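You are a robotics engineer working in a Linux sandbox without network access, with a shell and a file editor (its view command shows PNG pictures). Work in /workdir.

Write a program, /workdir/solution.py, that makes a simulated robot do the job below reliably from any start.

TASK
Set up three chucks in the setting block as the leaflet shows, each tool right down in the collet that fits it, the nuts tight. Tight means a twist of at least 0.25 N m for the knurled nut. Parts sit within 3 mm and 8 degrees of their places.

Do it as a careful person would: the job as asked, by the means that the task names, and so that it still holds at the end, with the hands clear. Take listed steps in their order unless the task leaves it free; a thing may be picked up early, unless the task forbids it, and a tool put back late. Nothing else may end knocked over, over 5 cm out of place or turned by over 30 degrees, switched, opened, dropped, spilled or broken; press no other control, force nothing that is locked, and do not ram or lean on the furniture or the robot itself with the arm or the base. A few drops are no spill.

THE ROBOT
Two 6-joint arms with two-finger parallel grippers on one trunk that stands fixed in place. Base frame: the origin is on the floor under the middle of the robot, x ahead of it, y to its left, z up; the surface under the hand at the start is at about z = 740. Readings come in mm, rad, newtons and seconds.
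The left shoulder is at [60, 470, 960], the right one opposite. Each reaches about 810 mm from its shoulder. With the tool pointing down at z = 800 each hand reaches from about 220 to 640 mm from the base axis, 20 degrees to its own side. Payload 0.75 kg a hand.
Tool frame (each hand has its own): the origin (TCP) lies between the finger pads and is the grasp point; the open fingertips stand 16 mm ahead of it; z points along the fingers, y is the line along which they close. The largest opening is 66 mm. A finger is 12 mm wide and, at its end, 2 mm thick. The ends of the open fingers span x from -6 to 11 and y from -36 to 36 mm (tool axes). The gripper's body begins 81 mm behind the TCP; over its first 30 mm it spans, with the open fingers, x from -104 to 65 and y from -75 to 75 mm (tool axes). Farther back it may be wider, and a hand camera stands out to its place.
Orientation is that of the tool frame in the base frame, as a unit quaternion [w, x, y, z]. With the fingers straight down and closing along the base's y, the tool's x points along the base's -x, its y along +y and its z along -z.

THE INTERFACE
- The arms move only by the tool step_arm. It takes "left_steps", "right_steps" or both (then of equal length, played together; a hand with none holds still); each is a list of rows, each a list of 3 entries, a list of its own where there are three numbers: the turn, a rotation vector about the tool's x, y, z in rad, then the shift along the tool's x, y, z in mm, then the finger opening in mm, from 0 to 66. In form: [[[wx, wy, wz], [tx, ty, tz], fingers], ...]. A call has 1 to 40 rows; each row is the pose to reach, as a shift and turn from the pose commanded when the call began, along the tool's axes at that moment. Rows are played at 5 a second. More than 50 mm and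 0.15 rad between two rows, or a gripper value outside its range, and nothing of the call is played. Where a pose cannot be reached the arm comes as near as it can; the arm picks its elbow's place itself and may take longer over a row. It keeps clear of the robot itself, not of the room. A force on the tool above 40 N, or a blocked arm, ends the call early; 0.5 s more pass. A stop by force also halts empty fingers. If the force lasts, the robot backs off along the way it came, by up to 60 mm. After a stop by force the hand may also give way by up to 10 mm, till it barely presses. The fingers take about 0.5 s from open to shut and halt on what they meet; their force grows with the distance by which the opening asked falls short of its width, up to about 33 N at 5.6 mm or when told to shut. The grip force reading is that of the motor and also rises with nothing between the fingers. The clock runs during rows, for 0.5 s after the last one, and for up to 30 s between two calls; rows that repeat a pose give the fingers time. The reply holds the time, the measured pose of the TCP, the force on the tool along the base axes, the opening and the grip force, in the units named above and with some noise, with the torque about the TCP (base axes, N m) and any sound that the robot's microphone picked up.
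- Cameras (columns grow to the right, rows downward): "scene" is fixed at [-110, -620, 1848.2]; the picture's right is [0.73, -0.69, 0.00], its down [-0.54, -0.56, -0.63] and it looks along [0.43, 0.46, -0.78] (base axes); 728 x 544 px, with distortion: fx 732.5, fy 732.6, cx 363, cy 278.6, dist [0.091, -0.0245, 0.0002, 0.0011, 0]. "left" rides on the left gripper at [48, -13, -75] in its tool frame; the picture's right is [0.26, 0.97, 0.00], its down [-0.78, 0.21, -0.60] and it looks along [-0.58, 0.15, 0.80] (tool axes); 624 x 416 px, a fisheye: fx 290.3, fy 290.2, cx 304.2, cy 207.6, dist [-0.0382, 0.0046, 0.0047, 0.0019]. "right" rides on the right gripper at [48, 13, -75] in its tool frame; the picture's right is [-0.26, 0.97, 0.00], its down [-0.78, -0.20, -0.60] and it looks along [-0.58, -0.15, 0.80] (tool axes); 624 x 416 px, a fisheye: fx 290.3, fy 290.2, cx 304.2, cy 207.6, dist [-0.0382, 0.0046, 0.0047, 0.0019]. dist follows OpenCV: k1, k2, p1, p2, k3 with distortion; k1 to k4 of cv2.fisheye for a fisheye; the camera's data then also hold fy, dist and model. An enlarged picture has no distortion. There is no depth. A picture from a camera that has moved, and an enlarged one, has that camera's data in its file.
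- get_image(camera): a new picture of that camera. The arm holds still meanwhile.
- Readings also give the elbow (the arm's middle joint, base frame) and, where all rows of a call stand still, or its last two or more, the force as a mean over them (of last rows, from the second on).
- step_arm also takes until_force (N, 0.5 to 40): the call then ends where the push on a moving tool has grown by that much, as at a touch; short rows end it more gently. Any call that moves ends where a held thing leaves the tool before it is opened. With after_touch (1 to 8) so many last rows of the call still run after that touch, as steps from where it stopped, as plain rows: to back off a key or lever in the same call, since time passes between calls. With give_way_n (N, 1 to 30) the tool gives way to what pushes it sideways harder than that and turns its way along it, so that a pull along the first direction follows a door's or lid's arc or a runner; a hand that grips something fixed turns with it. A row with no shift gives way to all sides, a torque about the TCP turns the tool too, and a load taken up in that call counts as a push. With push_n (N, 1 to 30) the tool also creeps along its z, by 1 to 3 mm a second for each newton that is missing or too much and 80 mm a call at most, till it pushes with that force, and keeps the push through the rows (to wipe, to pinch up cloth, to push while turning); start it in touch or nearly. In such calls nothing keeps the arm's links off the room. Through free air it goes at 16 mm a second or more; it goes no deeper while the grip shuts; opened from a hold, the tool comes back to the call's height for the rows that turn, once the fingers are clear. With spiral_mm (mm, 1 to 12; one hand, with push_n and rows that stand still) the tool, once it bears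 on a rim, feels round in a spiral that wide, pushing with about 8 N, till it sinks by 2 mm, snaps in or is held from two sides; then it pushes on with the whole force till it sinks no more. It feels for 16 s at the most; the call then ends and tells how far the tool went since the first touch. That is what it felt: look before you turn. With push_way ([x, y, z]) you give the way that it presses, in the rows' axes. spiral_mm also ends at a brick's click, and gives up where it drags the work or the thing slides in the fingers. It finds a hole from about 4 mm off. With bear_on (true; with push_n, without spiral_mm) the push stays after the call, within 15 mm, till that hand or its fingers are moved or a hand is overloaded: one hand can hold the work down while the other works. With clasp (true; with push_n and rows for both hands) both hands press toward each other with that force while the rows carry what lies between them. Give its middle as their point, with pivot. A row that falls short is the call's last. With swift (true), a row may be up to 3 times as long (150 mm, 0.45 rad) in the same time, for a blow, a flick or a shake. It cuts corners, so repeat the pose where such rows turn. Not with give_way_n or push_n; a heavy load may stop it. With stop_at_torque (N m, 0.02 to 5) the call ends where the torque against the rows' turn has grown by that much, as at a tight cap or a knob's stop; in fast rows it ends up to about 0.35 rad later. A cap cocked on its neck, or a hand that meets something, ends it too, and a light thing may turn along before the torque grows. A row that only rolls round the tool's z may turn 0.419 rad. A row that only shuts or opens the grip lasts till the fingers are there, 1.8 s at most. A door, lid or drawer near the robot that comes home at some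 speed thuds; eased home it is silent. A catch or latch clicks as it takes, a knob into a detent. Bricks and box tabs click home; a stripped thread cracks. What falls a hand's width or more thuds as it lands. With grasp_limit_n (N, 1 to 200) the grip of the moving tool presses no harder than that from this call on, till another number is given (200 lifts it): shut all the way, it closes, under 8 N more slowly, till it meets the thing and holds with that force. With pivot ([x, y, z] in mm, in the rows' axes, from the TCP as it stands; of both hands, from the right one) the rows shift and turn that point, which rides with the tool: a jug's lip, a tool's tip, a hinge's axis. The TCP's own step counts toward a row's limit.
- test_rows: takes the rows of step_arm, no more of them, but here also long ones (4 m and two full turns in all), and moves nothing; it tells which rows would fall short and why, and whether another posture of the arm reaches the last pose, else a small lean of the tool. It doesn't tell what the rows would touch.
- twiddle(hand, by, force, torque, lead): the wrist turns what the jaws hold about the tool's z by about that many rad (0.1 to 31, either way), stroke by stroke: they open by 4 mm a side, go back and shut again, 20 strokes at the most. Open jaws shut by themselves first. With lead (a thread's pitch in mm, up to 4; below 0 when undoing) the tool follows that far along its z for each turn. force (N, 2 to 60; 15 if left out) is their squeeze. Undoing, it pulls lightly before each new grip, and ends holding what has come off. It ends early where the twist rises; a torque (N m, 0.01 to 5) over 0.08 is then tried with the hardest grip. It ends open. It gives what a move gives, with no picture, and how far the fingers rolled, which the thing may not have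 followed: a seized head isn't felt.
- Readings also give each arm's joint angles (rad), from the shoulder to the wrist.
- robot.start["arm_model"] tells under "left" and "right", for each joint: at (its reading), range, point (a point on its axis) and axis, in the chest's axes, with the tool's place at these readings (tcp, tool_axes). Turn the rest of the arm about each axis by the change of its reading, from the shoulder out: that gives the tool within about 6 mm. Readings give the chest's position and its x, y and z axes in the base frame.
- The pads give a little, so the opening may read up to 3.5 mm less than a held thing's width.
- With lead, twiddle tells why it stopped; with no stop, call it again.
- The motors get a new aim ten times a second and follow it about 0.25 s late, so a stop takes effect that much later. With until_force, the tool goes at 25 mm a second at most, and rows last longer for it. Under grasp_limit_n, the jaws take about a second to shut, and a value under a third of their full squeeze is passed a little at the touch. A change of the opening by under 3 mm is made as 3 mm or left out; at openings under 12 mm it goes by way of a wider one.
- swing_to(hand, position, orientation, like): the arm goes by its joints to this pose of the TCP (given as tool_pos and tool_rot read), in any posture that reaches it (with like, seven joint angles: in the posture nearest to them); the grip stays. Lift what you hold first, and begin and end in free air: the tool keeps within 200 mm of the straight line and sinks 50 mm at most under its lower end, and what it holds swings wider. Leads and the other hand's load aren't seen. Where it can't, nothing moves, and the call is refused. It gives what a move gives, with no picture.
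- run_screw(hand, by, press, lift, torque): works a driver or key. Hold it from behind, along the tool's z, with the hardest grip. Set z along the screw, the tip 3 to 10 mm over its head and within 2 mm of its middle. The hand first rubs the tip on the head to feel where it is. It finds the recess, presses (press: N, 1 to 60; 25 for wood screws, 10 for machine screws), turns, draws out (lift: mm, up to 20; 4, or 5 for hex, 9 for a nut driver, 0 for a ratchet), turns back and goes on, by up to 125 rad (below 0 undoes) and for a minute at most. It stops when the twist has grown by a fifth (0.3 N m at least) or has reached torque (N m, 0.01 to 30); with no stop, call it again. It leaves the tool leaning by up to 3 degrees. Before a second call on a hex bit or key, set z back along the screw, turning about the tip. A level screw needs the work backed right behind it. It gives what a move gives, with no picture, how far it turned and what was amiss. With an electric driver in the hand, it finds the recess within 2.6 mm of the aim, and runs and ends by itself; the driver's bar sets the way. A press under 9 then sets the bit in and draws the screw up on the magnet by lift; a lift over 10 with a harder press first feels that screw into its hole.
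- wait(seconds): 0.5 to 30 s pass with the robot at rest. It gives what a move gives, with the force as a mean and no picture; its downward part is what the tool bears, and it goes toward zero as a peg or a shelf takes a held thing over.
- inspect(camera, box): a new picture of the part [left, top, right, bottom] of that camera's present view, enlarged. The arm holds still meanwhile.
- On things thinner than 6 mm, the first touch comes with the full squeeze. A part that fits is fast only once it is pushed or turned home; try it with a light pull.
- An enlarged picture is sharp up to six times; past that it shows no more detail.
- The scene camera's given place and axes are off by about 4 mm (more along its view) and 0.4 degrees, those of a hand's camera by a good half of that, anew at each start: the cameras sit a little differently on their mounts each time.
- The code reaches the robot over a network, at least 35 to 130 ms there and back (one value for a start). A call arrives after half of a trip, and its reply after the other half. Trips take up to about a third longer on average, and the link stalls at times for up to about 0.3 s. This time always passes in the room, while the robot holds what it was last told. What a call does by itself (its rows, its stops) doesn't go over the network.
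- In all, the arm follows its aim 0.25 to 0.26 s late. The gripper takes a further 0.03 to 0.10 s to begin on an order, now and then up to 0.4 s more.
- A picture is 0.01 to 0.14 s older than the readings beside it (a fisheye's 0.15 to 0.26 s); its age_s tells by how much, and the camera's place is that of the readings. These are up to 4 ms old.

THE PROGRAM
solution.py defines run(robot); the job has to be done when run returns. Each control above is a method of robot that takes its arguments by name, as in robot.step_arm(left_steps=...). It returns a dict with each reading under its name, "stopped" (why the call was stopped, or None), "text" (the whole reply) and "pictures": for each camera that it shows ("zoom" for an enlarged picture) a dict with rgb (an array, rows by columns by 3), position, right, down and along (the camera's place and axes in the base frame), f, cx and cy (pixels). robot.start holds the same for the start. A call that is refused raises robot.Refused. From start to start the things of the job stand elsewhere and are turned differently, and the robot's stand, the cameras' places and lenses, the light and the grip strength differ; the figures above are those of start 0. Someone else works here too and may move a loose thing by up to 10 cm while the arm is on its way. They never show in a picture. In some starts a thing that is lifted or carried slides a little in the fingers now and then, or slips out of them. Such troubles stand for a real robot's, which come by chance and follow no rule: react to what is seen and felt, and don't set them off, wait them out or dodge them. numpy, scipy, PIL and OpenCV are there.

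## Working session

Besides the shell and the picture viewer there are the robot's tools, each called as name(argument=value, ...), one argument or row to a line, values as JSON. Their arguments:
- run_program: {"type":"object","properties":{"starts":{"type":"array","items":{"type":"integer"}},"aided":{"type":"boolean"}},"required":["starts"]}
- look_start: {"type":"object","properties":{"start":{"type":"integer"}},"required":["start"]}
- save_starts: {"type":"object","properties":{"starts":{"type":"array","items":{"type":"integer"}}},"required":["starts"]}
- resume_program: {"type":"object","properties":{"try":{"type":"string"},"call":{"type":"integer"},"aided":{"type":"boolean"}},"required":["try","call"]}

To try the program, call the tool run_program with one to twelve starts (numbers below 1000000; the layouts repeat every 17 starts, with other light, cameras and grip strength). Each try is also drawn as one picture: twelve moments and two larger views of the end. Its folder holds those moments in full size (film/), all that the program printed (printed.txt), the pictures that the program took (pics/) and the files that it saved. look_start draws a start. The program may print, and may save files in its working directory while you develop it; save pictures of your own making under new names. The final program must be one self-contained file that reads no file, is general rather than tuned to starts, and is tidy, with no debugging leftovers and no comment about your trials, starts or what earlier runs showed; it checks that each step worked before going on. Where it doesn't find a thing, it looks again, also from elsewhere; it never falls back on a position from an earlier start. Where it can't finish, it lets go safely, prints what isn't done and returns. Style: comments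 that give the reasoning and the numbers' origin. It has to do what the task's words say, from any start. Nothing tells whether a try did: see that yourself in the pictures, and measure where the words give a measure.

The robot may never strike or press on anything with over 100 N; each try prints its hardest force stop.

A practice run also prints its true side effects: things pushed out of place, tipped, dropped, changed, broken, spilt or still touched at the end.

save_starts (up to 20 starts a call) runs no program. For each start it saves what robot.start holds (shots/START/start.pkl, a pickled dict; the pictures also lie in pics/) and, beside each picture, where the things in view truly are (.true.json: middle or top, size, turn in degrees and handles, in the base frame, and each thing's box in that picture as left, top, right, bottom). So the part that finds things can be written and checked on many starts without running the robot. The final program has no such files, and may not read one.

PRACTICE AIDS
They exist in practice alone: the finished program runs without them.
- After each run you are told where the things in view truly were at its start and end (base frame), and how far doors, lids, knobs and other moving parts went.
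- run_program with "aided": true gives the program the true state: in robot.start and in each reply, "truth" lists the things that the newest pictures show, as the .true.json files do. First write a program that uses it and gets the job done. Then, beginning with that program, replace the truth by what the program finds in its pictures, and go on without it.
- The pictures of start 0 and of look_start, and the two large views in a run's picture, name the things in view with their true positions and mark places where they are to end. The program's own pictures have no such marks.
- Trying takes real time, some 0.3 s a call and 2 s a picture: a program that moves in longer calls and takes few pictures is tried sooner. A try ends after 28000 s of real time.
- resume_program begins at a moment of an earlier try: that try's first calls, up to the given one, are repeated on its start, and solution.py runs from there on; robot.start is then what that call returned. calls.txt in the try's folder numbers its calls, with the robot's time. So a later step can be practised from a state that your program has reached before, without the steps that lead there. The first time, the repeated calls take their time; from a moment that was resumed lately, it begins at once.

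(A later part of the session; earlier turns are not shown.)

```bash
cd /workdir; cat src/e_survey.py src/f_plan.py src/g_calibrate.py
```

```text
# -------------------------------------------------------------------- survey

# The part of the bench that the arms can work on.
BENCH_LOW, BENCH_HIGH = np.array([210.0, -490.0]), np.array([690.0, 390.0])
BENCH_CORNERS = np.array([(x, y, z) for x in (BENCH_LOW[0], BENCH_HIGH[0])
                          for y in (BENCH_LOW[1], BENCH_HIGH[1]) for z in (TABLE, TABLE + 70)])
# The tool block's three holes: along it, and how high their floors are.
TOOL_HOLES = [frame(p=(0, y, 6)) for y in (-55, 0, 55)]


class Survey:
    """Finds things anywhere on the bench in one picture."""

    CELL = 40.0

    def __init__(self, picture):
        self.picture = picture
        spots = self.spots(12.0)
        spots = spots[picture.shows(picture.project(spots))]
        self.grain = Grain(picture, picture.scale(spots.mean(0)))
        # The bench's middle is mostly bare, so the median there is its colour in this light.
        self.bare = np.median(self.colours(spots[np.argsort(length(spots - (450, -30, TABLE)))[:600]]), 0)

    @staticmethod
    def spots(step):
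        x, y = (np.arange(a + step / 2, b, step) for a, b in zip(BENCH_LOW, BENCH_HIGH))
        return np.stack(np.meshgrid(x, y, [TABLE], indexing="ij"), -1)[:, :, 0]

    def colours(self, P):
        return 2 * np.log(self.picture.sample(self.picture.soft, self.picture.project(P)))

    def tone(self, P):
        """Lightness and warmth (red over blue) at points, as logs against the bare bench."""
        colour = self.colours(P) - self.bare
        return colour.mean(-1), colour[..., 0] - colour[..., 2]

    def looks_right(self, thing):
        """Tell steel, black, gold, wood and the grey block apart; edges alone can mistake them."""
        shape = thing.shape
        if isinstance(shape, Slab):
            top = np.c_[grid(0.4, 0.1, np.eye(2)) * shape.half * 2, np.full(64, shape.height)]
            warmth = np.median(self.tone(apply(thing.pose, top))[1])
            return warmth < -0.2 if shape is BLOCK else warmth > 0.15
        if shape in TOOLS:
            # 67 mm up are the edge finder's red band, the reamer's gold flutes, the test bar's black head.
            facing = unit(apply(inverse(thing.pose), self.picture.eye) * [1, 1, 0])
            band = apply(thing.pose, grid(2, 1, np.eye(3)) + 6 * facing + 67 * UP)
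            red, green, blue = self.colours(band).mean(0) - self.bare
            kind = 2 if red < -1.05 else 1 if green - blue > 0.6 else 0
            return shape is TOOLS[kind] and (kind > 0 or red - green > 0.25)
        light, warmth = np.median(self.tone(apply(thing.pose, shape.points * [0.85, 0.85, 1])), 1)
        return light < -0.6 if shape is NUT else light > -0.75 and warmth < 0.3

    def cells(self, behind):
        """The middles of the cells in view, up to x = behind; seen from farther off, parts are too small."""
        spots = self.spots(self.CELL).reshape(-1, 3)
        spots = spots[(spots[:, 0] < behind + self.CELL / 2) & self.picture.shows(self.picture.project(spots))]
        away = length(spots - self.picture.eye)
        return spots[away < 1.6 * np.percentile(away, 20)]

    def unexplained(self, cells, known):
        """Those cells that show edges of something other than the known things."""
        spots = self.spots(3.0) + 8 * UP
        pixels = self.picture.project(spots)
        hidden = ~self.picture.unhidden(spots.reshape(-1, 3), known).reshape(spots.shape[:2])
        edgy = (length(self.picture.sample(self.grain.lie, pixels)) > 0.4) & self.picture.shows(pixels)
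        edgy = spots[edgy & (cv2.dilate(np.uint8(hidden), np.ones((5, 5))) == 0)]
        return [cell for cell in cells if (np.abs(edgy - cell).max(1) < 0.7 * self.CELL).sum() > 12]

    def places(self, group, poses, cells, step):
        """The best place of a group of things in each cell and pose, best first."""
        shifts, found = grid(self.CELL / 2, step), []
        for cell in cells:
            for pose in poses:
                pose = shifted(pose, cell)
                E = self.picture.edges_of([Thing(t.shape, pose @ t.pose) for t in group])
                if len(E) >= 15:
                    scores = self.grain.score(E, shifts)
                    found.append((scores.max(), shifted(pose, shifts[scores.argmax()])))
        return [pose for _, pose in sorted(found, key=lambda f: -f[0])]

    def slabs(self, shape, yaws, known, any_colour=False):
        """Fits of a block, sought by its colour first and then by its edges; the best first."""
        spots = self.spots(10.0) + shape.height * UP
        warmth = self.tone(spots)[1]
        likely = self.picture.shows(self.picture.project(spots)) & (warmth < -0.2 if shape is BLOCK else warmth > 0.15)
        # A block is narrow: a wide field of its colour is something else.
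        peak = cv2.blur(np.float32(likely), (5, 5)) - cv2.blur(np.float32(likely), (25, 25))
        group = [Thing(shape, np.eye(4))] + [Thing(TOOLS[1], hole) for hole in TOOL_HOLES if shape is TOOL_BLOCK]
        fits = []
        for cell in np.unique((spots[(peak > 0.35) | any_colour][:, :2] - BENCH_LOW) // self.CELL, axis=0):
            middle = np.r_[BENCH_LOW + (cell + 0.5) * self.CELL, TABLE]
            if any(thing.distance(middle + 20 * UP) < 0 for thing in known):
                continue
            for pose in self.places(group, [standing(0, 0, 0, a) for a in yaws], [middle], 2.5)[:1]:
                fit = Fit([self.picture], [Thing(t.shape, pose @ t.pose) for t in group],
                          doubts(4, 4, yaw=0.04), (4, 2, 1, 1), known)
                # The reamers only stand in for tools that may be there, so the block has to convince alone.
                fit = Fit([self.picture], [Thing(shape, fit.poses[0])], doubts(2, 2, yaw=0.02), (2, 1, 1), known)
                if fit.share > 0.65 if any_colour else fit.share > 0.5 and fit.good > 22 and self.looks_right(fit.thing):
                    fits.append(fit)
        return sorted(fits, key=lambda f: -f.merit)

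    def tools_in(self, tool_block, shapes):
        """Those of the tools that stand in the block's holes."""
        found, around = [], [tool_block]
        for shape in shapes:
            fits = []
            for hole in TOOL_HOLES:
                poses = seek(self.picture, shape, [tool_block.pose @ hole], grid(5, 1), 0.7, around)
                fits.append(best_fit(self.picture, shape, poses[:2], doubts(1.5, 1.5), (1.5, 1), around))
            fits = [f for f in fits if f.share > 0.4 and self.looks_right(f.thing)]
            found += [max(fits, key=lambda f: f.merit).thing] if fits else []
        return found

    def parts(self, shapes, known, cells, lying):
        """Fits of what may be parts of these like shapes, each as the shape that suits it; the best first."""
        typical, poses, doubt = shapes[len(shapes) // 2], [np.eye(4)], doubts(4, 4)
        if lying:
            # At half a step's yaw the part's ends are 2 mm off, which the blur forgives.
            yaws = np.linspace(0, 2 * np.pi, int(typical.height * 0.8), endpoint=False)
            poses, doubt = frame(spin(2, yaws)) @ typical.lying, doubts(4, 4, 0, 0.02, 0.02, 0.06)
            cells = self.unexplained(cells, known)
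        likely = (Thing(typical, pose) for pose in self.places([Thing(typical, np.eye(4))], poses, cells, 2.0))
        found = []
        for guess in islice((t for t in likely if has_room(t, known) and self.looks_right(t)), 30):
            fits = [Fit([self.picture], [Thing(s, guess.pose)], doubt, (2, 1, 1), known) for s in shapes]
            fit = max(fits, key=lambda f: f.good)
            # Something that is mostly hidden could be borrowing the edges of what hides it.
            if fit.share > 0.5 and fit.good >= 25 and self.looks_right(fit.thing):
                found.append(fit)
        return sorted(found, key=lambda f: -f.merit)

    def still_shows(self, part, others):
        """Whether a thing is where it is thought to be; out of sight, it is taken to be."""
        if not self.picture.shows(self.picture.project(part.middle)):
            return True
        fit = Fit([self.picture], [part], doubts(2, 2, 1, 0.01, 0.01, 0.02), (2, 1, 1), others)
        return fit.share > (0.5 if isinstance(part.shape, Slab) else 0.6) and self.looks_right(fit.thing)

    def news(self, earlier, explained):
        """The picture, masked to what has changed since an earlier survey and is none of the explained things."""
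        picture = copy(self.picture)
        changed = length(cv2.GaussianBlur(picture.soft - earlier.picture.soft, (0, 0), 1.5)) > 0.07
        # Slivers come from the parked arms, which never stop at quite the same place.
        mask = cv2.dilate(cv2.morphologyEx(np.uint8(changed), cv2.MORPH_OPEN, np.ones((5, 5))), np.ones((9, 9)))
        for thing in explained:
            outline = cv2.convexHull(np.int32(picture.project(thing.points)))
            cv2.fillConvexPoly(mask, outline, 0)
            cv2.polylines(mask, [outline], True, 0, 9)
        picture.mask = mask
        return picture

    def strays(self, shape, news, last_seen):
        """For each patch of new edges, the poses in which a part could make them, the likeliest first.

        A fallen part may rest on or against anything, so it is tried in every direction.
        How far along the line of sight it lies is left open.
        """
        spots = self.spots(2.0) + 25 * UP
        pixels = news.project(spots)
        edgy = np.float32(length(news.sample(Grain(news, 0.5).lie, pixels)) > 0.35) * news.shows(pixels)
        step = 4 / np.hypot(shape.radius, shape.height / 2)
        turns = np.concatenate([spin(2, np.linspace(0, 2 * np.pi, 1 + int(2 * np.pi * np.sin(lean) / step), False))
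                                @ spin(1, lean) for lean in np.linspace(0, np.pi, int(np.pi / step))])
        # Most parts come to rest within a hand's length of where they fell.
        near = 1 / (1 + (length((spots - last_seen)[..., :2]) / 150) ** 2)
        for _ in range(6):
            mass = cv2.GaussianBlur(edgy, (0, 0), 8)
            if mass.max() < 0.04:
                return
            spot = spots.reshape(-1, 3)[np.argmax(mass * near * (mass >= 0.04))]
            edgy *= length(spots - spot) > 40
            poses = frame(turns, spot - turns[:, :, 2] * shape.height / 2)
            poses = seek(news, shape, poses, grid(shape.height / 2 + 8, 2, across(spot - news.eye)), 1.3)[:150]
            say("patch", spot, mass.max())
            yield [pose for pose in poses if self.looks_right(Thing(shape, pose))][:40]


def bore_of(picture, collet):
    """The radius of a collet's bore; its edge shows 0.6 mm farther out, on the chamfer."""
    radii = np.arange(4.5, 9.6, 0.25)
    grain = Grain(picture, 0.25 * picture.scale(collet.middle))
    scores = [grain.score(apply(collet.pose, round_edges(r, 39, 30)), grid(0.75, 0.5)).max() for r in radii]
    return radii[np.argmax(np.convolve(scores, np.ones(3), "same"))] - 0.6


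def yaw_scores(picture, body, others, yaws):
    """How well a body's shank agrees with a picture, turned by each of the yaws."""
    grain, scores = Grain(picture, 0.3 * picture.scale(body.middle)), []
    for yaw in yaws:
        turned = Thing(BODY, body.pose @ standing(0, 0, 0, yaw))
        E = picture.edges_of([turned], others)
        E = E[apply(inverse(turned.pose), E[:, 2])[:, 2] < BODY.SHANK_LENGTH - 1]
        scores.append(grain.score(E, grid(0.75, 0.5)).max() * len(E) / (len(E) + 10) if len(E) else 0.0)
    return np.array(scores)


def has_room(thing, others):
    P = apply(thing.pose, np.vstack([thing.shape.points, thing.shape.points * [0.5, 0.5, 1]]))
    return all(other.distance(P).min() > -4 and length(other.middle - thing.middle) > 12 for other in others)


class Leaflets:
    """The sheets that lean behind the work, their feet at x = foot."""

    LEAN = 63 * DEG

    def __init__(self, foot):
        self.foot = foot

    def distance(self, P):
        return (self.foot - P[..., 0]) * np.sin(self.LEAN) + (P[..., 2] - TABLE) * np.cos(self.LEAN)


class Clutter(Leaflets):
    """Whatever else stands on the bench: all that isn't bare, and the leaflets behind."""

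    STEP = 4.0
    HEIGHT = 38.0         # the neighbouring kits' nearest things are lower than this

    def __init__(self, survey, block, known):
        picture, spots = survey.picture, survey.spots(self.STEP)
        light, warmth = survey.tone(spots)
        hidden = ~picture.unhidden(spots.reshape(-1, 3), known).reshape(light.shape)
        seen = picture.shows(picture.project(spots)) & ~cv2.dilate(np.uint8(hidden), np.ones((7, 7))).astype(bool)
        bare = seen & (np.abs(warmth) < 0.17) & (light > -0.9) & (light < 0.35)
        front = np.flatnonzero(bare.mean(1) > 0.15)[0]
        foreign = cv2.morphologyEx(np.uint8(seen & ~bare), cv2.MORPH_OPEN, np.ones((3, 3)))
        foreign[:front + 4] = 0
        self.gaps = cv2.distanceTransform(1 - foreign, cv2.DIST_L2, 5) * self.STEP
        # The leaflet's foot is where the bare bench ends behind the block.
        x, y = block.pose[:2, 3]
        behind = (spots[:, 0, 0] > x + 100)[:, None] & (np.abs(spots[0, :, 1] - y) < 150)
        covered = np.flatnonzero((foreign * behind).sum(1) > 0.5 * (seen * behind).sum(1) + 5)
        super().__init__(spots[covered[0], 0, 0] - self.STEP if len(covered) else BENCH_HIGH[0])

    def distance(self, P):
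        cell = np.clip((P[..., :2] - BENCH_LOW) // self.STEP, 0, np.array(self.gaps.shape) - 1).astype(int)
        beside, above = self.gaps[cell[..., 0], cell[..., 1]] - self.STEP / 2, P[..., 2] - TABLE - self.HEIGHT
        return np.minimum(np.maximum(beside, above), super().distance(P))


# ------------------------------------------------------------------ planning

CASE_POINTS = Gripper.case_points()
# Stands in for things not yet seen: the whole bench, up to above the tallest tool.
ANYTHING = Thing(Slab("anything", 2000, 2000, 115), standing(500, 0))


class Bench:
    """All that the hand has to keep clear of."""

    FAR = 28.0            # clearances beyond this are all the same
    STAND = (186, 830)    # front and top of the beam that carries the arms, as test_rows draws them

    def __init__(self, things, clutter=None):
        self.things, self.clutter = list(things), clutter

    def besides(self, *things):
        return [t for t in self.things if t not in things]

    def distance(self, P, without=()):
        found = np.minimum(np.minimum(P[:, 2] - TABLE, self.FAR), (P[:, [0, 2]] - self.STAND).max(1))
        if self.clutter:
            found = np.minimum(found, self.clutter.distance(P))
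        things = [t for t in self.things if t not in without and t.in_hand is None and not t.lost]
        low = np.flatnonzero(P[:, 2] < TABLE + 150 + self.FAR)
        Q = P[low]
        for thing in things:
            reach = np.hypot(thing.shape.radius, thing.shape.height / 2) + self.FAR
            near = low[((Q - thing.middle) ** 2).sum(1) < reach ** 2]
            found[near] = np.minimum(found[near], thing.distance(P[near]))
        return found

    def clearance(self, poses, points, without=()):
        """For each pose, the least distance of some points in its frame from anything."""
        found = [np.zeros(0)]
        for first in range(0, len(poses), 200):
            T = poses[first:first + 200]
            P = points @ np.swapaxes(T[:, :3, :3], 1, 2) + T[:, None, :3, 3]
            found.append(self.distance(P.reshape(-1, 3), without).reshape(len(T), -1).min(1))
        return np.concatenate(found)

    def hand_clearance(self, poses, opening, without=()):
        # The case is less well known than the fingers, and thin things can poke between its points.
        return np.minimum(self.clearance(poses, Gripper(opening).finger_points(), without),
                          self.clearance(poses, CASE_POINTS, without) - 4)

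    def awkwardness(self, side, tools, opening, rise, without=()):
        """A cost for working at each of the tool poses and rising from it; infinite where it can't be done."""
        room = np.min([joint_room(backward(side, shifted(tools, up * UP))) for up in (0, rise / 2, rise)], 0)
        clear = np.zeros(room.shape)
        # Heights are known better than places, and the fingertips work close above things.
        clear[room > 0] = self.hand_clearance(shifted(tools[room > 0], 4 * UP), opening, without)
        # The straighter the elbow and the flatter the hand, the more the hand scatters and yields.
        straight = np.maximum(1.3 - backward(side, tools)[..., 2], 0)
        cost = (3 * np.maximum(1 - room / 0.25, 0) ** 2 + 5 * np.maximum(1 - clear / 10, 0) ** 2
                + 1.5 * straight ** 2 + 0.3 * (np.arccos(-tools[..., 2, 2].clip(-1, 1)) / (30 * DEG) - 0.8) ** 2)
        return np.where(clear > 3, cost, np.inf)

    def route(self, arm, goal, opening=None):
        """Legs of joint angles to the goal: up by the shoulder as far as needed, across, down."""
        start, held = arm.joints, arm.held
        lifts = np.array([0, 0.04, 0.08, 0.14, 0.22, 0.32, 0.45, 0.6])
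        best, roomiest = None, 0.4
        for up, down in sorted(((a, b) for a in lifts for b in lifts), key=sum):
            corners = [start, start - [0, up, 0, 0, 0, 0], goal - [0, down, 0, 0, 0, 0], goal]
            legs = [np.linspace(a, b, 2 + int(np.abs(b - a).max() / 0.02))
                    for a, b in zip(corners, corners[1:]) if np.any(a != b)]
            poses = forward(arm.side, np.concatenate(legs))
            room = self.hand_clearance(poses, opening or arm.gap)
            if held:
                room = np.minimum(room, self.clearance(poses, apply(held.in_hand, held.shape.points)))
            # Near its ends a route may be as tight as they are. On the way the arm trails by up
            # to 12 mm, and a part may also slide down in the fingers.
            way = np.r_[0, np.cumsum(length(np.diff(poses[:, :3, 3], axis=0)))]
            wanted = np.minimum(room[0] + 0.2 * way, room[-1] + 0.2 * (way[-1] - way)) - 1.5
            wanted = np.minimum(wanted, 23 if held else 15)
            share = 1 + ((room - wanted) / np.maximum(wanted, 5)).min()
            if share >= 1:
                return legs
            if share > roomiest + 0.02:
                best, roomiest = legs, share
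        return best

    def travel(self, arm, goal, opening=None):
        if not arm.aim_known:
            arm.swing(arm.joints)
        legs = self.route(arm, goal, opening)
        if legs is None:
            raise Trouble("no free way for the %s arm" % arm.side)
        for leg in legs:
            arm.glide(leg, speed=150 if arm.held else 220, opening=opening)


def parking_joints(side, eye):
    """Above the stand, out of the other arm's way, and hiding as little of the bench from an eye as may be."""
    spots, found = Survey.spots(20.0).reshape(-1, 1, 3), []
    for waist in np.array([90, 105]) * DEG * (-1 if side == "left" else 1):
        for out, up in ((250, 120), (250, -10), (190, -10)):
            q = backward(side, frame(hand_axes(waist, 0), SHOULDER[side] + spin(2, waist) @ (out, 0, up)))
            balls = limbs(side, q)
            found.append(((length(np.cross(balls[:, :3] - spots, unit(eye - spots))) < balls[:, 3]).any(1).sum(), q))
    return min(found, key=lambda f: f[0])[1]


class Hold:
    """How a shape is gripped: the point z of its axis lies ahead of the TCP, between the pads.

    Heading and tilt of a grasp count in the part's frame; rise is how far the hand lifts.
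    """

    HEADINGS = np.arange(0, 360, 5) * DEG

    def __init__(self, z, ahead, width, rise=40.0, tilts=(0, 70)):
        self.z, self.ahead, self.width, self.rise = z, ahead, width, rise
        self.opening = min(width + 16.0, WIDE_OPEN)
        self.tilts = np.arange(tilts[0], tilts[1] + 1, 5) * DEG
        self.grasps = self.grasp(*np.meshgrid(self.HEADINGS, self.tilts))

    def grasp(self, heading, tilt):
        """The tool's pose in the part's frame. The pads' middle is 2.5 mm off the tool's z."""
        return frame(hand_axes(heading, tilt), (0, 0, self.z)) @ frame(p=(-2.5, 0, -self.ahead))

    def slide(self, part):
        """How far a held part is from where this hold should have it."""
        return length(apply(part.in_hand, self.z * UP) - (2.5, 0, self.ahead))


# The heights keep the fingertips some 3 mm above the bench, the block or the collet.
HOLDS = {BODY: Hold(49, 4, 42), NUT: Hold(12.5, 9, 50),
         TOOLS[0]: Hold(68, 4, 13, 48), TOOLS[1]: Hold(72, 4, 14, 48), TOOLS[2]: Hold(70, 4, 20, 48)}
HOLDS.update({shape: Hold(32, 9, 32) for shape in COLLETS})
# The thinner a lying part, the nearer to the fingertips it has to be taken. The
# steepest tilts are for one that stands on its head.
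LYING_HOLDS = {BODY: Hold(46, 8, 42, tilts=(20, 150)), NUT: Hold(12.5, 9, 50, tilts=(20, 150)),
               TOOLS[0]: Hold(67, 13, 13, tilts=(30, 130)), TOOLS[1]: Hold(67, 13, 14, tilts=(30, 130)),
               TOOLS[2]: Hold(68, 11, 20, tilts=(30, 130))}
LYING_HOLDS.update({shape: Hold(31, 10, 32, tilts=(20, 150)) for shape in COLLETS})


# --------------------------------------------------------------- calibration

# Standard deviations of Arm.error: joint offsets, then the camera's seat (shift, turn).
ARM_DOUBT = np.r_[0.015, 0.015, 0.02, 0.04, 0.04, 0.04, 2, 2, 2, 0.004, 0.004, 0.004]


def view_joints(arm, bench, point, count, distances=(220, 270, 340), hiding=None):
    """Up to count postures, as unlike as may be, from which the hand camera sees a point past the
    fingers, and if it can, past all that is on the bench hiding."""
    bearing = np.arctan2(*(point - SHOULDER[arm.side])[1::-1])
    heading, tilt, roll, far = (v.ravel() for v in np.meshgrid(
        np.arange(-60, 61, 15) * DEG, np.arange(0, 61, 10) * DEG, np.array([-30, 0, 30]) * DEG, distances))
    R = hand_axes(bearing + heading, tilt) @ spin(2, roll)
    poses = frame(R, point - R @ arm.seat[:3, 3] - far[:, None] * (R @ unit(np.array([-0.1, 0, 1]))))
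    q = backward(arm.side, poses)
    fine = joint_room(q) > 0.12
    fine[fine] = bench.hand_clearance(poses[fine], WIDE_OPEN) > 20
    if hiding:
        sights = point + np.arange(50, 150, 10)[:, None] * unit(poses[:, None] @ arm.seat[:, 3] - np.r_[point, 1])[..., :3]
        clear = fine & (hiding.distance(sights.reshape(-1, 3)).reshape(len(q), -1).min(1) > 10)
        fine = clear if clear.any() else fine
    q, far = q[fine], far[fine]
    chosen = [int(np.argmin(length(q - q.mean(0)) + far / 100))] if len(q) else []
    while len(chosen) < min(count, len(q)):
        chosen.append(int(np.argmax(length(q[:, None] - q[chosen]).min(1) / far)))
    return q[chosen]


class Sighting:
    """The setting block as one hand picture shows it."""

    def __init__(self, arm, picture, block, slack):
        self.arm, self.picture = arm, picture
        sight = unit(block.middle - picture.eye)
        rolled = [motion(np.r_[0, 0, 0, a * DEG * sight], block.middle) @ block.pose for a in range(-8, 9, 2)]
        self.fit(seek(picture, BLOCK, rolled, grid(slack, 2, across(sight)), 1.2)[:3], (5, 3, 2, 1, 0.6))

    def fit(self, poses, reaches):
        picture = self.picture
        fit = best_fit(picture, BLOCK, poses, doubts(10, 10, 10, 0.06, 0.06, 0.06), reaches)
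        self.sound = fit.share > 0.6 and fit.good > 40
        self.seen = inverse(picture.pose) @ fit.poses[0] @ frame(p=(0, 0, BLOCK.height / 2))
        # Besides the fit's own doubt, the arm's links yield by some tenths of a mm.
        scatter = np.diag(np.repeat([0.25, 0.001], 3) ** 2)
        self.root = np.linalg.cholesky(np.linalg.inv(np.linalg.inv(fit.information + 1e-6 * np.eye(6)) + scatter)).T

    def misfit(self, error, block_pose):
        return self.root @ difference(self.arm.camera(self.picture.read, error) @ self.seen,
                                      block_pose @ frame(p=(0, 0, BLOCK.height / 2)))


def adjust(arms, block, guess, sightings):
    """Set the arms' errors and the block's pose so that all sightings agree."""
    def unpacked(u):
        errors = {arm: u[3 + 12 * k:15 + 12 * k] * ARM_DOUBT for k, arm in enumerate(arms)}
        return errors, guess @ standing(10 * u[0], 10 * u[1], 0, 0.02 * u[2])

    def misfits(u):
        errors, pose = unpacked(u)
        return np.concatenate([u] + [s.misfit(errors[s.arm], pose) for s in sightings if s.sound])

    errors, block.pose = unpacked(least_squares(misfits, np.zeros(3 + 12 * len(arms)), loss="soft_l1", f_scale=2.5).x)
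    for arm in arms:
        arm.error = errors[arm]


def calibrate(arms, block):
    """Learn where the hands truly are from their pictures of the bolted block."""
    # Nothing else is known yet: keep above the tallest tool and short of the leaflet.
    bench = Bench([ANYTHING], Leaflets(block.pose[0, 3] + 110))
    guess, sightings = block.pose, []
    for arm in arms:
        own = []
        for q in view_joints(arm, bench, block.middle, 14):
            if bench.route(arm, q) is None:
                continue
            bench.travel(arm, q)
            own.append(Sighting(arm, arm.eye.take(), block, 24 if any(s.sound for s in own) else 60))
            adjust(arms, block, guess, sightings + own)
            if sum(s.sound for s in own) == 7:
                break
        if sum(s.sound for s in own) < 4:
            raise Trouble("the %s hand's camera does not find the setting block" % arm.side)
        sightings += own
        bench.travel(arm, arm.parking)
    for s in sightings:
        s.picture.pose = s.arm.camera(s.picture.read)
        s.fit([block.pose], (2, 1, 0.6))
    adjust(arms, block, guess, sightings)
```

```bash
cd /workdir; cat src/h_job.py
```

```text
# ------------------------------------------------------------------- the work

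# The leaflet's chucks T1 to T3, each from the bottom up.
CHUCKS = [(BODY, collet, tool, NUT) for collet, tool in zip(COLLETS, TOOLS)]
LIKE_PARTS = [([NUT], 3), ([BODY], 3), (COLLETS, 3)] + [([tool], 1) for tool in TOOLS]


class Workplace:
    """The arms and what is known of the bench; it keeps that knowledge up to date."""

    def __init__(self, robot):
        self.arms = [Arm(robot, side) for side in ("right", "left")]
        self.scene = Camera(robot)
        self.block = self.first_survey = None
        self.first_things = []
        self.bench = Bench([])
        self.stacks = [[], [], []]
        self.misses = []          # tool poses at which a part could not be taken
        self.cramped = []         # places where a part left no room for a hand

    def prepare(self):
        """Find the setting block, and bring both hands and the scene camera to agree on it."""
        for arm in self.arms:
            arm.swing(arm.parking)
        yaws = np.arange(-12, 13, 2) * DEG
        fits = (Survey(self.scene.take()).slabs(BLOCK, yaws, [])
                or Survey(self.scene.mosaic(BENCH_CORNERS, 1.2)).slabs(BLOCK, yaws, [], any_colour=True))
        if not fits:
            raise Hopeless("the setting block is not in sight")
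        self.block = fits[0].thing
        calibrate(self.arms, self.block)
        self.bench = Bench([self.block])
        view, block = self.scene.view, self.block
        picture = self.scene.take(apply(block.pose, BLOCK.outline(BLOCK.height)[:, 0]), 25)
        shift = (seek(picture, BLOCK, [block.pose], grid(30, 1.5), 1.0)[0] - block.pose)[:3, 3]
        doubt = doubts(3, 3, 5, 0.005, 0.005, 0.005, view.pose[:3, :3])
        fit = Fit([picture], [block], doubt, (3, 2, 1, 0.6), pivot=view.eye,
                  start=np.r_[np.linalg.solve(doubt[:3, :3], shift), 0, 0, 0])
        view.pose = inverse(fit.move) @ view.pose

    def socket(self, k):
        """The pose of a body that is home in socket k, a little deeper if anything."""
        return self.block.pose @ frame(p=(0, BLOCK.SOCKETS[k], BLOCK.height + 1 - BODY.SHANK_LENGTH))

    def on_block(self, thing):
        return any(length((thing.pose - self.socket(k))[:2, 3]) < 15 for k in range(3))

    def park(self, but=None):
        for arm in self.arms:
            if arm is not but and np.abs(arm.joints - arm.parking).max() > 0.1:
                self.bench.travel(arm, arm.parking, None if arm.held else WIDE_OPEN)

    def find(self, shape):
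        """The part of this shape to fit next; it looks again if need be."""
        if not self.spares(shape) or self.disturbed():
            self.survey()
        if not self.spares(shape):
            self.survey()
        if not self.spares(shape):
            raise Hopeless("no %s is in sight" % shape.name)
        # One that is cramped waits till its neighbours are gone. One that is stuck in a chuck or has
        # fallen onto the block is in the way and comes first. Else from left to right, as the sockets go.
        return max(self.spares(shape), key=lambda t: (
            -sum(length(place - t.middle) < 20 for place in self.cramped),
            self.on_block(t) or t.middle[2] > TABLE + 45, t.pose[1, 3]))

    def spares(self, shape):
        return [t for t in self.bench.things if t.shape is shape and not t.lost and t not in sum(self.stacks, [])]

    def disturbed(self):
        """Whether a loose thing has left its place, as far as the arms leave the bench in view."""
        if any(thing.lost for thing in self.bench.things):
            return True
        picture = self.scene.take().past(self.arms)
        grain = Grain(picture, 0.5)
        for thing in self.bench.things:
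            if picture.shows(picture.project(thing.points)).all() and not self.on_block(thing):
                E = picture.edges_of([thing], self.bench.besides(thing))
                # A thing in its place scores 0.35 or more, the bare bench 0.15 at most.
                if len(E) > 15 and grain.score(E, grid(6, 1.5)).max() < 0.22:
                    say("GONE", thing.shape.name, thing.middle, grain.score(E, grid(6, 1.5)).max())
                    return True
        return False

    def missing(self, shapes, count=1):
        """How many of count things of some like shapes are still to be found."""
        return count - sum(thing.shape in shapes for thing in self.bench.things)

    def survey(self):
        """Find anew all that stands or lies loose on the bench."""
        self.park()
        survey, before = Survey(self.scene.mosaic(BENCH_CORNERS, 1.6).past(self.arms)), self.bench
        kept = [t for t in before.things if not t.lost
                and (self.on_block(t) or survey.still_shows(t, before.besides(t)))]
        bench = self.bench = Bench(kept)
        self.add_blocks(survey)
        # A block that is not found again is more likely hidden than gone.
        bench.things += [t for t in before.things if isinstance(t.shape, Slab) and self.missing([t.shape])]
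        bench.clutter = Clutter(survey, self.block, bench.things)
        self.add_parts(survey, False, trust=not self.first_survey)
        if self.first_survey:
            self.hunt(survey, before.besides(*kept))
        self.add_parts(survey, True)
        self.search(survey.picture)
        self.name_collets([t for t in bench.things if t.shape in COLLETS and t not in kept])
        bench.clutter = Clutter(survey, self.block, bench.things)
        if not self.first_survey:
            self.first_survey, self.first_things = survey, [copy(t) for t in bench.things]
        say("survey", [(t.shape.name[:8], *np.round(t.middle[:2]).tolist()) + (() if t.upright else ("lying",)) for t in bench.things if t not in kept])

    def add_blocks(self, survey):
        """Add the wooden blocks, and the tools that stand in theirs, as far as they are missing."""
        things, yaws = self.bench.things, np.arange(0, 180, 3) * DEG
        fits = [fit for shape in (TOOL_BLOCK, CHUCK_BLOCK) if self.missing([shape])
                for fit in survey.slabs(shape, yaws, things)]
        # Either block fits the other's edges by half, so each place goes to the one that fits it best.
        for block in [fit.thing for fit in sorted(fits, key=lambda f: -f.share)]:
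            core = apply(block.pose, block.shape.points * [0.5, 0.8, 0] + 20 * UP)
            if self.missing([block.shape]) and all(t.distance(core).min() > 0 for t in things):
                things.append(block)
        for tool_block in [t for t in things if t.shape is TOOL_BLOCK]:
            things += survey.tools_in(tool_block, [tool for tool in TOOLS if self.missing([tool])])

    def add_parts(self, survey, lying, trust=False):
        """Add those missing parts that stand, or lie, on the bench. trust: a clear fit needs no close look."""
        things = self.bench.things
        # The leaflet's drawings of the parts must not be taken for parts.
        cells = list(survey.cells(max(self.bench.clutter.foot - 30, self.block.pose[0, 3] + 105)))
        if self.first_survey and not lying:
            cells += [apply(t.pose, (0, y, t.shape.height)) for t in things if isinstance(t.shape, Slab)
                      for y in np.linspace(-0.8, 0.8, 6) * t.shape.half[1]]
        for shapes, count in LIKE_PARTS:
            # A tool that seems to stand on the bench stands in its block, if that is not found yet.
            if not self.missing(shapes, count) or shapes[0] in TOOLS and not lying and self.missing([TOOL_BLOCK]):
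                continue
            fits, refuted = survey.parts(shapes, things, cells, lying), []
            for fit in fits:
                if not self.missing(shapes, count) or len(refuted) == 3:
                    break
                if not has_room(fit.thing, things) or any(length(fit.thing.middle - p) < 25 for p in refuted):
                    continue
                # From afar, other things can match up to two thirds of a part's edges.
                if trust and fit.share > 0.72:
                    part = fit.thing
                else:
                    poses = [f.poses[0] for f in fits if length(f.thing.middle - fit.thing.middle) < 25]
                    part = self.close_look(shapes, poses if lying else poses[:1], grid(12, 1.5), resting=True)
                if part:
                    things.append(part)
                else:
                    refuted.append(fit.thing.middle)

    def hunt(self, survey, gone):
        """Look for missing parts wherever the bench has changed since the first survey. gone: as last seen."""
        for shapes, count in LIKE_PARTS:
            for part in [t for t in gone if t.shape in shapes][:self.missing(shapes, count)]:
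                moved = [t for t in self.bench.things if all(length(t.middle - f.middle) > 4 for f in self.first_things)]
                patches = survey.strays(shapes[len(shapes) // 2], survey.news(self.first_survey, moved), part.middle)
                part = next(filter(None, (self.pin_down(shapes, poses) for poses in patches if poses)), None)
                if part is None:
                    break
                self.bench.things.append(part)

    def pin_down(self, shapes, poses):
        """Find which of the scene camera's guesses is right, and how far along its line of sight."""
        middle = Thing(shapes[0], poses[0]).middle
        # Scaled so that it counts heights, which go from the bench to above the block.
        sight = middle - self.scene.view.eye
        sight = sight / sight[2]
        poses = [shifted(pose, (TABLE + height - middle[2]) * sight) for height in range(15, 96, 20) for pose in poses]
        shifts = np.arange(-10, 10, 1.2)[:, None, None] * sight + grid(3, 2, across(sight))
        return self.close_look(shapes, poses, shifts.reshape(-1, 3))

    def close_look(self, shapes, poses, shifts, resting=False):
        """Try guesses at a part, each with some shifts, on a hand's pictures; returns the part that they bear out."""
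        typical, things = shapes[len(shapes) // 2], self.bench.things
        middles = np.array([Thing(typical, pose).middle for pose in poses])
        arm = min(self.arms, key=lambda a: length(middles[0] - SHOULDER[a.side]))
        lean = 0.006 if resting and lean_of(poses[0]) < DEG else 0.05
        doubt, reaches = doubts(2, 2, 2, lean, lean, lean), (3, 2, 1.5, 1, 0.6, 0.5)
        for _ in self.views(arm, np.median(middles, 0), 2, (190, 220, 260, 320)):
            picture = arm.eye.take(middles, typical.height / 2 + 20)
            fit = best_fit(picture, typical, seek(picture, typical, poses, shifts, 1.0)[:15], doubt, reaches, things)
            fit = max((Fit([picture], [Thing(s, fit.poses[0])], doubt, reaches, things) for s in shapes),
                      key=lambda f: f.good)
            part = fit.thing
            say("close", part.shape.name, part.middle, round(lean_of(part.pose) / DEG), fit.good, fit.seen)
            sketch(picture, [fit], "close")
            if fit.share > 0.6 and fit.good > 20 and part.points[:, 2].min() > TABLE - 6 and has_room(part, things):
                if part.shape in COLLETS and part.upright:
                    part.bore = bore_of(picture, part)
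                if lean_of(part.pose) < 6 * DEG and part.pose[2, 3] < TABLE + 5:
                    part.pose = standing(*part.middle[:2], TABLE, yaw_of(part.pose))
                return part
        return None

    def views(self, arm, point, count, distances):
        """Bring a hand's camera to unlike views of a point, one by one, above whatever may be on the bench."""
        lofty = Bench([ANYTHING] + self.bench.things, self.bench.clutter)
        self.park(but=arm)
        arm.leave()
        for q in view_joints(arm, lofty, point, count, distances, self.bench):
            if lofty.route(arm, q, WIDE_OPEN) is not None:
                lofty.travel(arm, q, WIDE_OPEN)
                yield q

    def search(self, overview):
        """While parts are missing, look for them with the hands, first where the scene camera saw least."""
        field, bench = np.c_[grid(100, 20, np.eye(2)), np.zeros(100)], self.bench
        points = [np.array([x, y, TABLE]) for y in range(-390, 300, 170) for x in (310, 460, 610)]
        points.sort(key=lambda p: np.mean(overview.shows(overview.project(p + field))
                                          & overview.unhidden(p + field, bench.things)))
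        for lying in (False, True):
            for point in points:
                if not any(self.missing(*like) for like in LIKE_PARTS):
                    return
                arm = min(self.arms, key=lambda a: length(point - SHOULDER[a.side]))
                for _ in self.views(arm, point, 1, (270, 340)):
                    survey, before = Survey(arm.eye.take(point + field, 30)), list(bench.things)
                    self.add_blocks(survey)
                    self.add_parts(survey, lying)
                    say("search", point, [(t.shape.name, t.middle.round(), t.upright) for t in bench.besides(*before)])

    def name_collets(self, collets):
        """Tell newly found collets apart by their bores; one that can't be looked into is what is left over."""
        shapes = [s for s in COLLETS if s not in [t.shape for t in self.bench.besides(*collets)]]
        for collet in [t for t in collets if t.upright and not t.bore]:
            self.park()
            picture = self.scene.take(collet.middle[None])
            fit = Fit([picture], [collet], doubts(2, 2, 1), (1.5, 1, 0.6), self.bench.besides(collet))
            collet.bore = bore_of(picture, fit.thing)
        say("bores", np.array([t.bore or 0 for t in collets]))
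        names = min(permutations(shapes, len(collets)),
                    key=lambda order: sum(((t.bore or s.bore) - s.bore) ** 2 for t, s in zip(collets, order)))
        for collet, shape in zip(collets, names):
            collet.shape = shape

    def locate(self, arm, part, slack):
        """Find a resting part within slack of its place; returns the hand's picture, or None."""
        others = self.bench.besides(part)
        picture = arm.eye.take(part.points, slack + 3)
        plumb = lean_of(part.pose) < 2 * DEG
        poses = [motion(np.r_[z * UP, a * UP], part.middle) @ part.pose
                 for z in (-2.5, 0, 2.5) for a in ([0] if plumb else np.arange(-4, 5) * 0.03)]
        doubt = doubts(2, 2, 2, 0.006, 0.006) if plumb else doubts(2, 2, 2, 0.03, 0.03, 0.03)
        poses = [part.pose] + seek(picture, part.shape, poses, grid(slack, 0.7), 0.7, others)[:4]
        fit = best_fit(picture, part.shape, poses, doubt, (2.5, 1.5, 1, 0.7, 0.5, 0.4), others)
        say("locate", part.shape.name, fit.poses[0][:3, 3] - part.pose[:3, 3], fit.good, fit.seen)
        if fit.share < 0.5:
            sketch(picture, [fit], "unfound")
            return None
        part.pose = fit.poses[0]
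        if part.shape is BODY:
            self.read_yaw(picture, part)
        return picture

    def read_yaw(self, picture, body):
        """Turn a body's pose so that its flats lie as the picture shows them, if it shows them clearly."""
        others, yaws = self.bench.besides(body), np.arange(0, 180, 3) * DEG
        scores = yaw_scores(picture, body, others, yaws)
        best = yaws[scores.argmax()]
        rival = scores[np.abs(wrapped(yaws - best, np.pi)) > 15 * DEG].max()
        say("yaw", round(wrapped(best, np.pi) / DEG), "%.3f %.3f" % (scores.max(), rival))
        if scores.max() > 0.1 and scores.max() > 1.12 * rival:
            body.pose = body.pose @ standing(0, 0, 0, wrapped(best, np.pi))
            doubt = doubts(0.3, 0.3, 0.3, 0.002, 0.002, 0.025, body.pose[:3, :3])
            body.pose = Fit([picture], [body], doubt, (1, 0.5, 0.4), others).poses[0]
            body.yaw_known = True

    def look_in_hand(self, arm, also=np.zeros((0, 3)), fresh=False):
        """Measure how the part sits in the fingers; fresh: they have only just shut on it.
        Returns the picture, which also takes in some points, or None if it doesn't show the part."""
        part, others = arm.held, self.bench.besides(arm.held)
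        part.pose = arm.held_pose
        picture = arm.eye.take(np.vstack([part.points, part.points - (0 if fresh else 18) * UP, also]), 4)
        part.pose, tcp, pinch = arm.held_pose, arm.pose[:3, 3], arm.pose[:3, 1]
        ahead = unit(np.cross(pinch, part.pose[:3, 2]))
        along = np.cross(ahead, pinch)
        axes = np.stack([ahead, pinch, along], 1)

        def turned(axis, most):
            return [motion(np.r_[0, 0, 0, a * DEG * axis], tcp) @ part.pose for a in range(-most, most + 1, 2)]

        def worth(fit):
            """One picture tells little about depth, so the farther a fit strays, the better it has to be."""
            move = fit.poses[0] @ inverse(part.pose)
            sideways, _, slide = np.abs((apply(move, tcp) - tcp) @ axes)
            swivel = abs(turn_of(move[:3, :3]) @ pinch) / DEG
            return fit.merit / (1 + min(0.03 * slide, 0.1) + min(0.04 * (sideways + swivel), 0.5))

        if fresh:
            # The shutting fingers push it over the bench and set it parallel to themselves.
            doubt = doubts(1.5, 1.5, 0.7, 0.01, 0.01, 0.01)
            searches = [(doubt, turned(ahead, 6), grid(5, 0.5) + z * UP) for z in (-1, 0, 1)]
        else:
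            # Between flat pads it can only slide along them and swivel about the line that joins them.
            doubt, wide = doubts(1, 0.2, 1, 0.002, 0.02, 0.002, axes), doubts(1, 1, 1, 0.01, 0.02, 0.01, axes)
            shifts = grid(40, 1.0, [ahead, along])
            searches = [(doubt, [part.pose], np.arange(-40, 12, 0.5)[:, None] * along),
                        (wide, turned(pinch, 4), grid(3, 0.5, [ahead, along])),
                        (wide, turned(ahead, 2), grid(3, 0.6, [ahead, pinch, along])),
                        (wide, turned(pinch, 32), shifts[(np.abs(shifts @ ahead) < 8) & (shifts @ along < 12)])]
        fits = [Fit([picture], [part], doubt, (1, 0.5, 0.4), others, tcp)]
        for doubt, poses, shifts in searches:
            fits += [Fit([picture], [Thing(part.shape, pose)], doubt, (1.5, 1, 0.5, 0.4), others, tcp)
                     for pose in seek(picture, part.shape, poses, shifts, 0.5, others)[:3]]
        fit = max(fits, key=worth)
        say("in hand", part.shape.name, fresh, *[x for f in (fits[0], fit, max(fits, key=lambda f: f.merit)) for x in ((difference(f.poses[0], part.pose).reshape(2, 3) @ axes * [[1], [57]]).ravel().round(1), "%d/%d" % (f.good, f.seen))])
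        if fit.share < 0.55:
            sketch(picture, [fit], "unheld")
            return None
        # A round part's turn about its axis is of no account, and must not make the hand swing round.
        part.pose = fit.poses[0] if part.shape is BODY else turned_like(fit.poses[0], part.pose)
        if part.shape is BODY and not part.yaw_known:
            self.read_yaw(picture, part)
        part.in_hand = inverse(arm.pose) @ part.pose
        return picture

    def align(self, picture, things, about):
        """The small motion that brings the block and what is on it to where a picture shows them."""
        fit = Fit([picture], things, doubts(2, 2, 0.5, 0.002, 0.002, 0.004), (2, 1, 0.5, 0.4),
                  self.bench.besides(*things), about)
        say("align", fit.doubt @ fit.u * [1, 1, 1, 57, 57, 57], fit.good, fit.seen)
        return fit.move if fit.share > 0.3 else np.eye(4)

    def look_on_block(self, arm, part, seat):
        """The fit of a part that should be at a seat, measured against what is under it."""
        under = [t for t in self.bench.besides(part) if self.on_block(t) and not t.lost]
        part.pose = seat
        picture = arm.eye.take(part.points, 14)
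        picture.pose = inverse(self.align(picture, under, seat[:3, 3])) @ picture.pose
        others = self.bench.besides(part)
        poses = [seat] + seek(picture, part.shape, [seat], np.arange(-6, 35, 0.4)[:, None] * UP, 0.4, others)[:2]
        fit = best_fit(picture, part.shape, poses, doubts(0.5, 0.5, 2, 0.02, 0.02), (1.5, 1, 0.5, 0.4), others)
        say("SEATED", part.shape.name, difference(fit.poses[0], seat) * [1, 1, 1, 57, 57, 57], fit.good, fit.seen)
        sketch(picture, [fit], "seated")
        return fit
```

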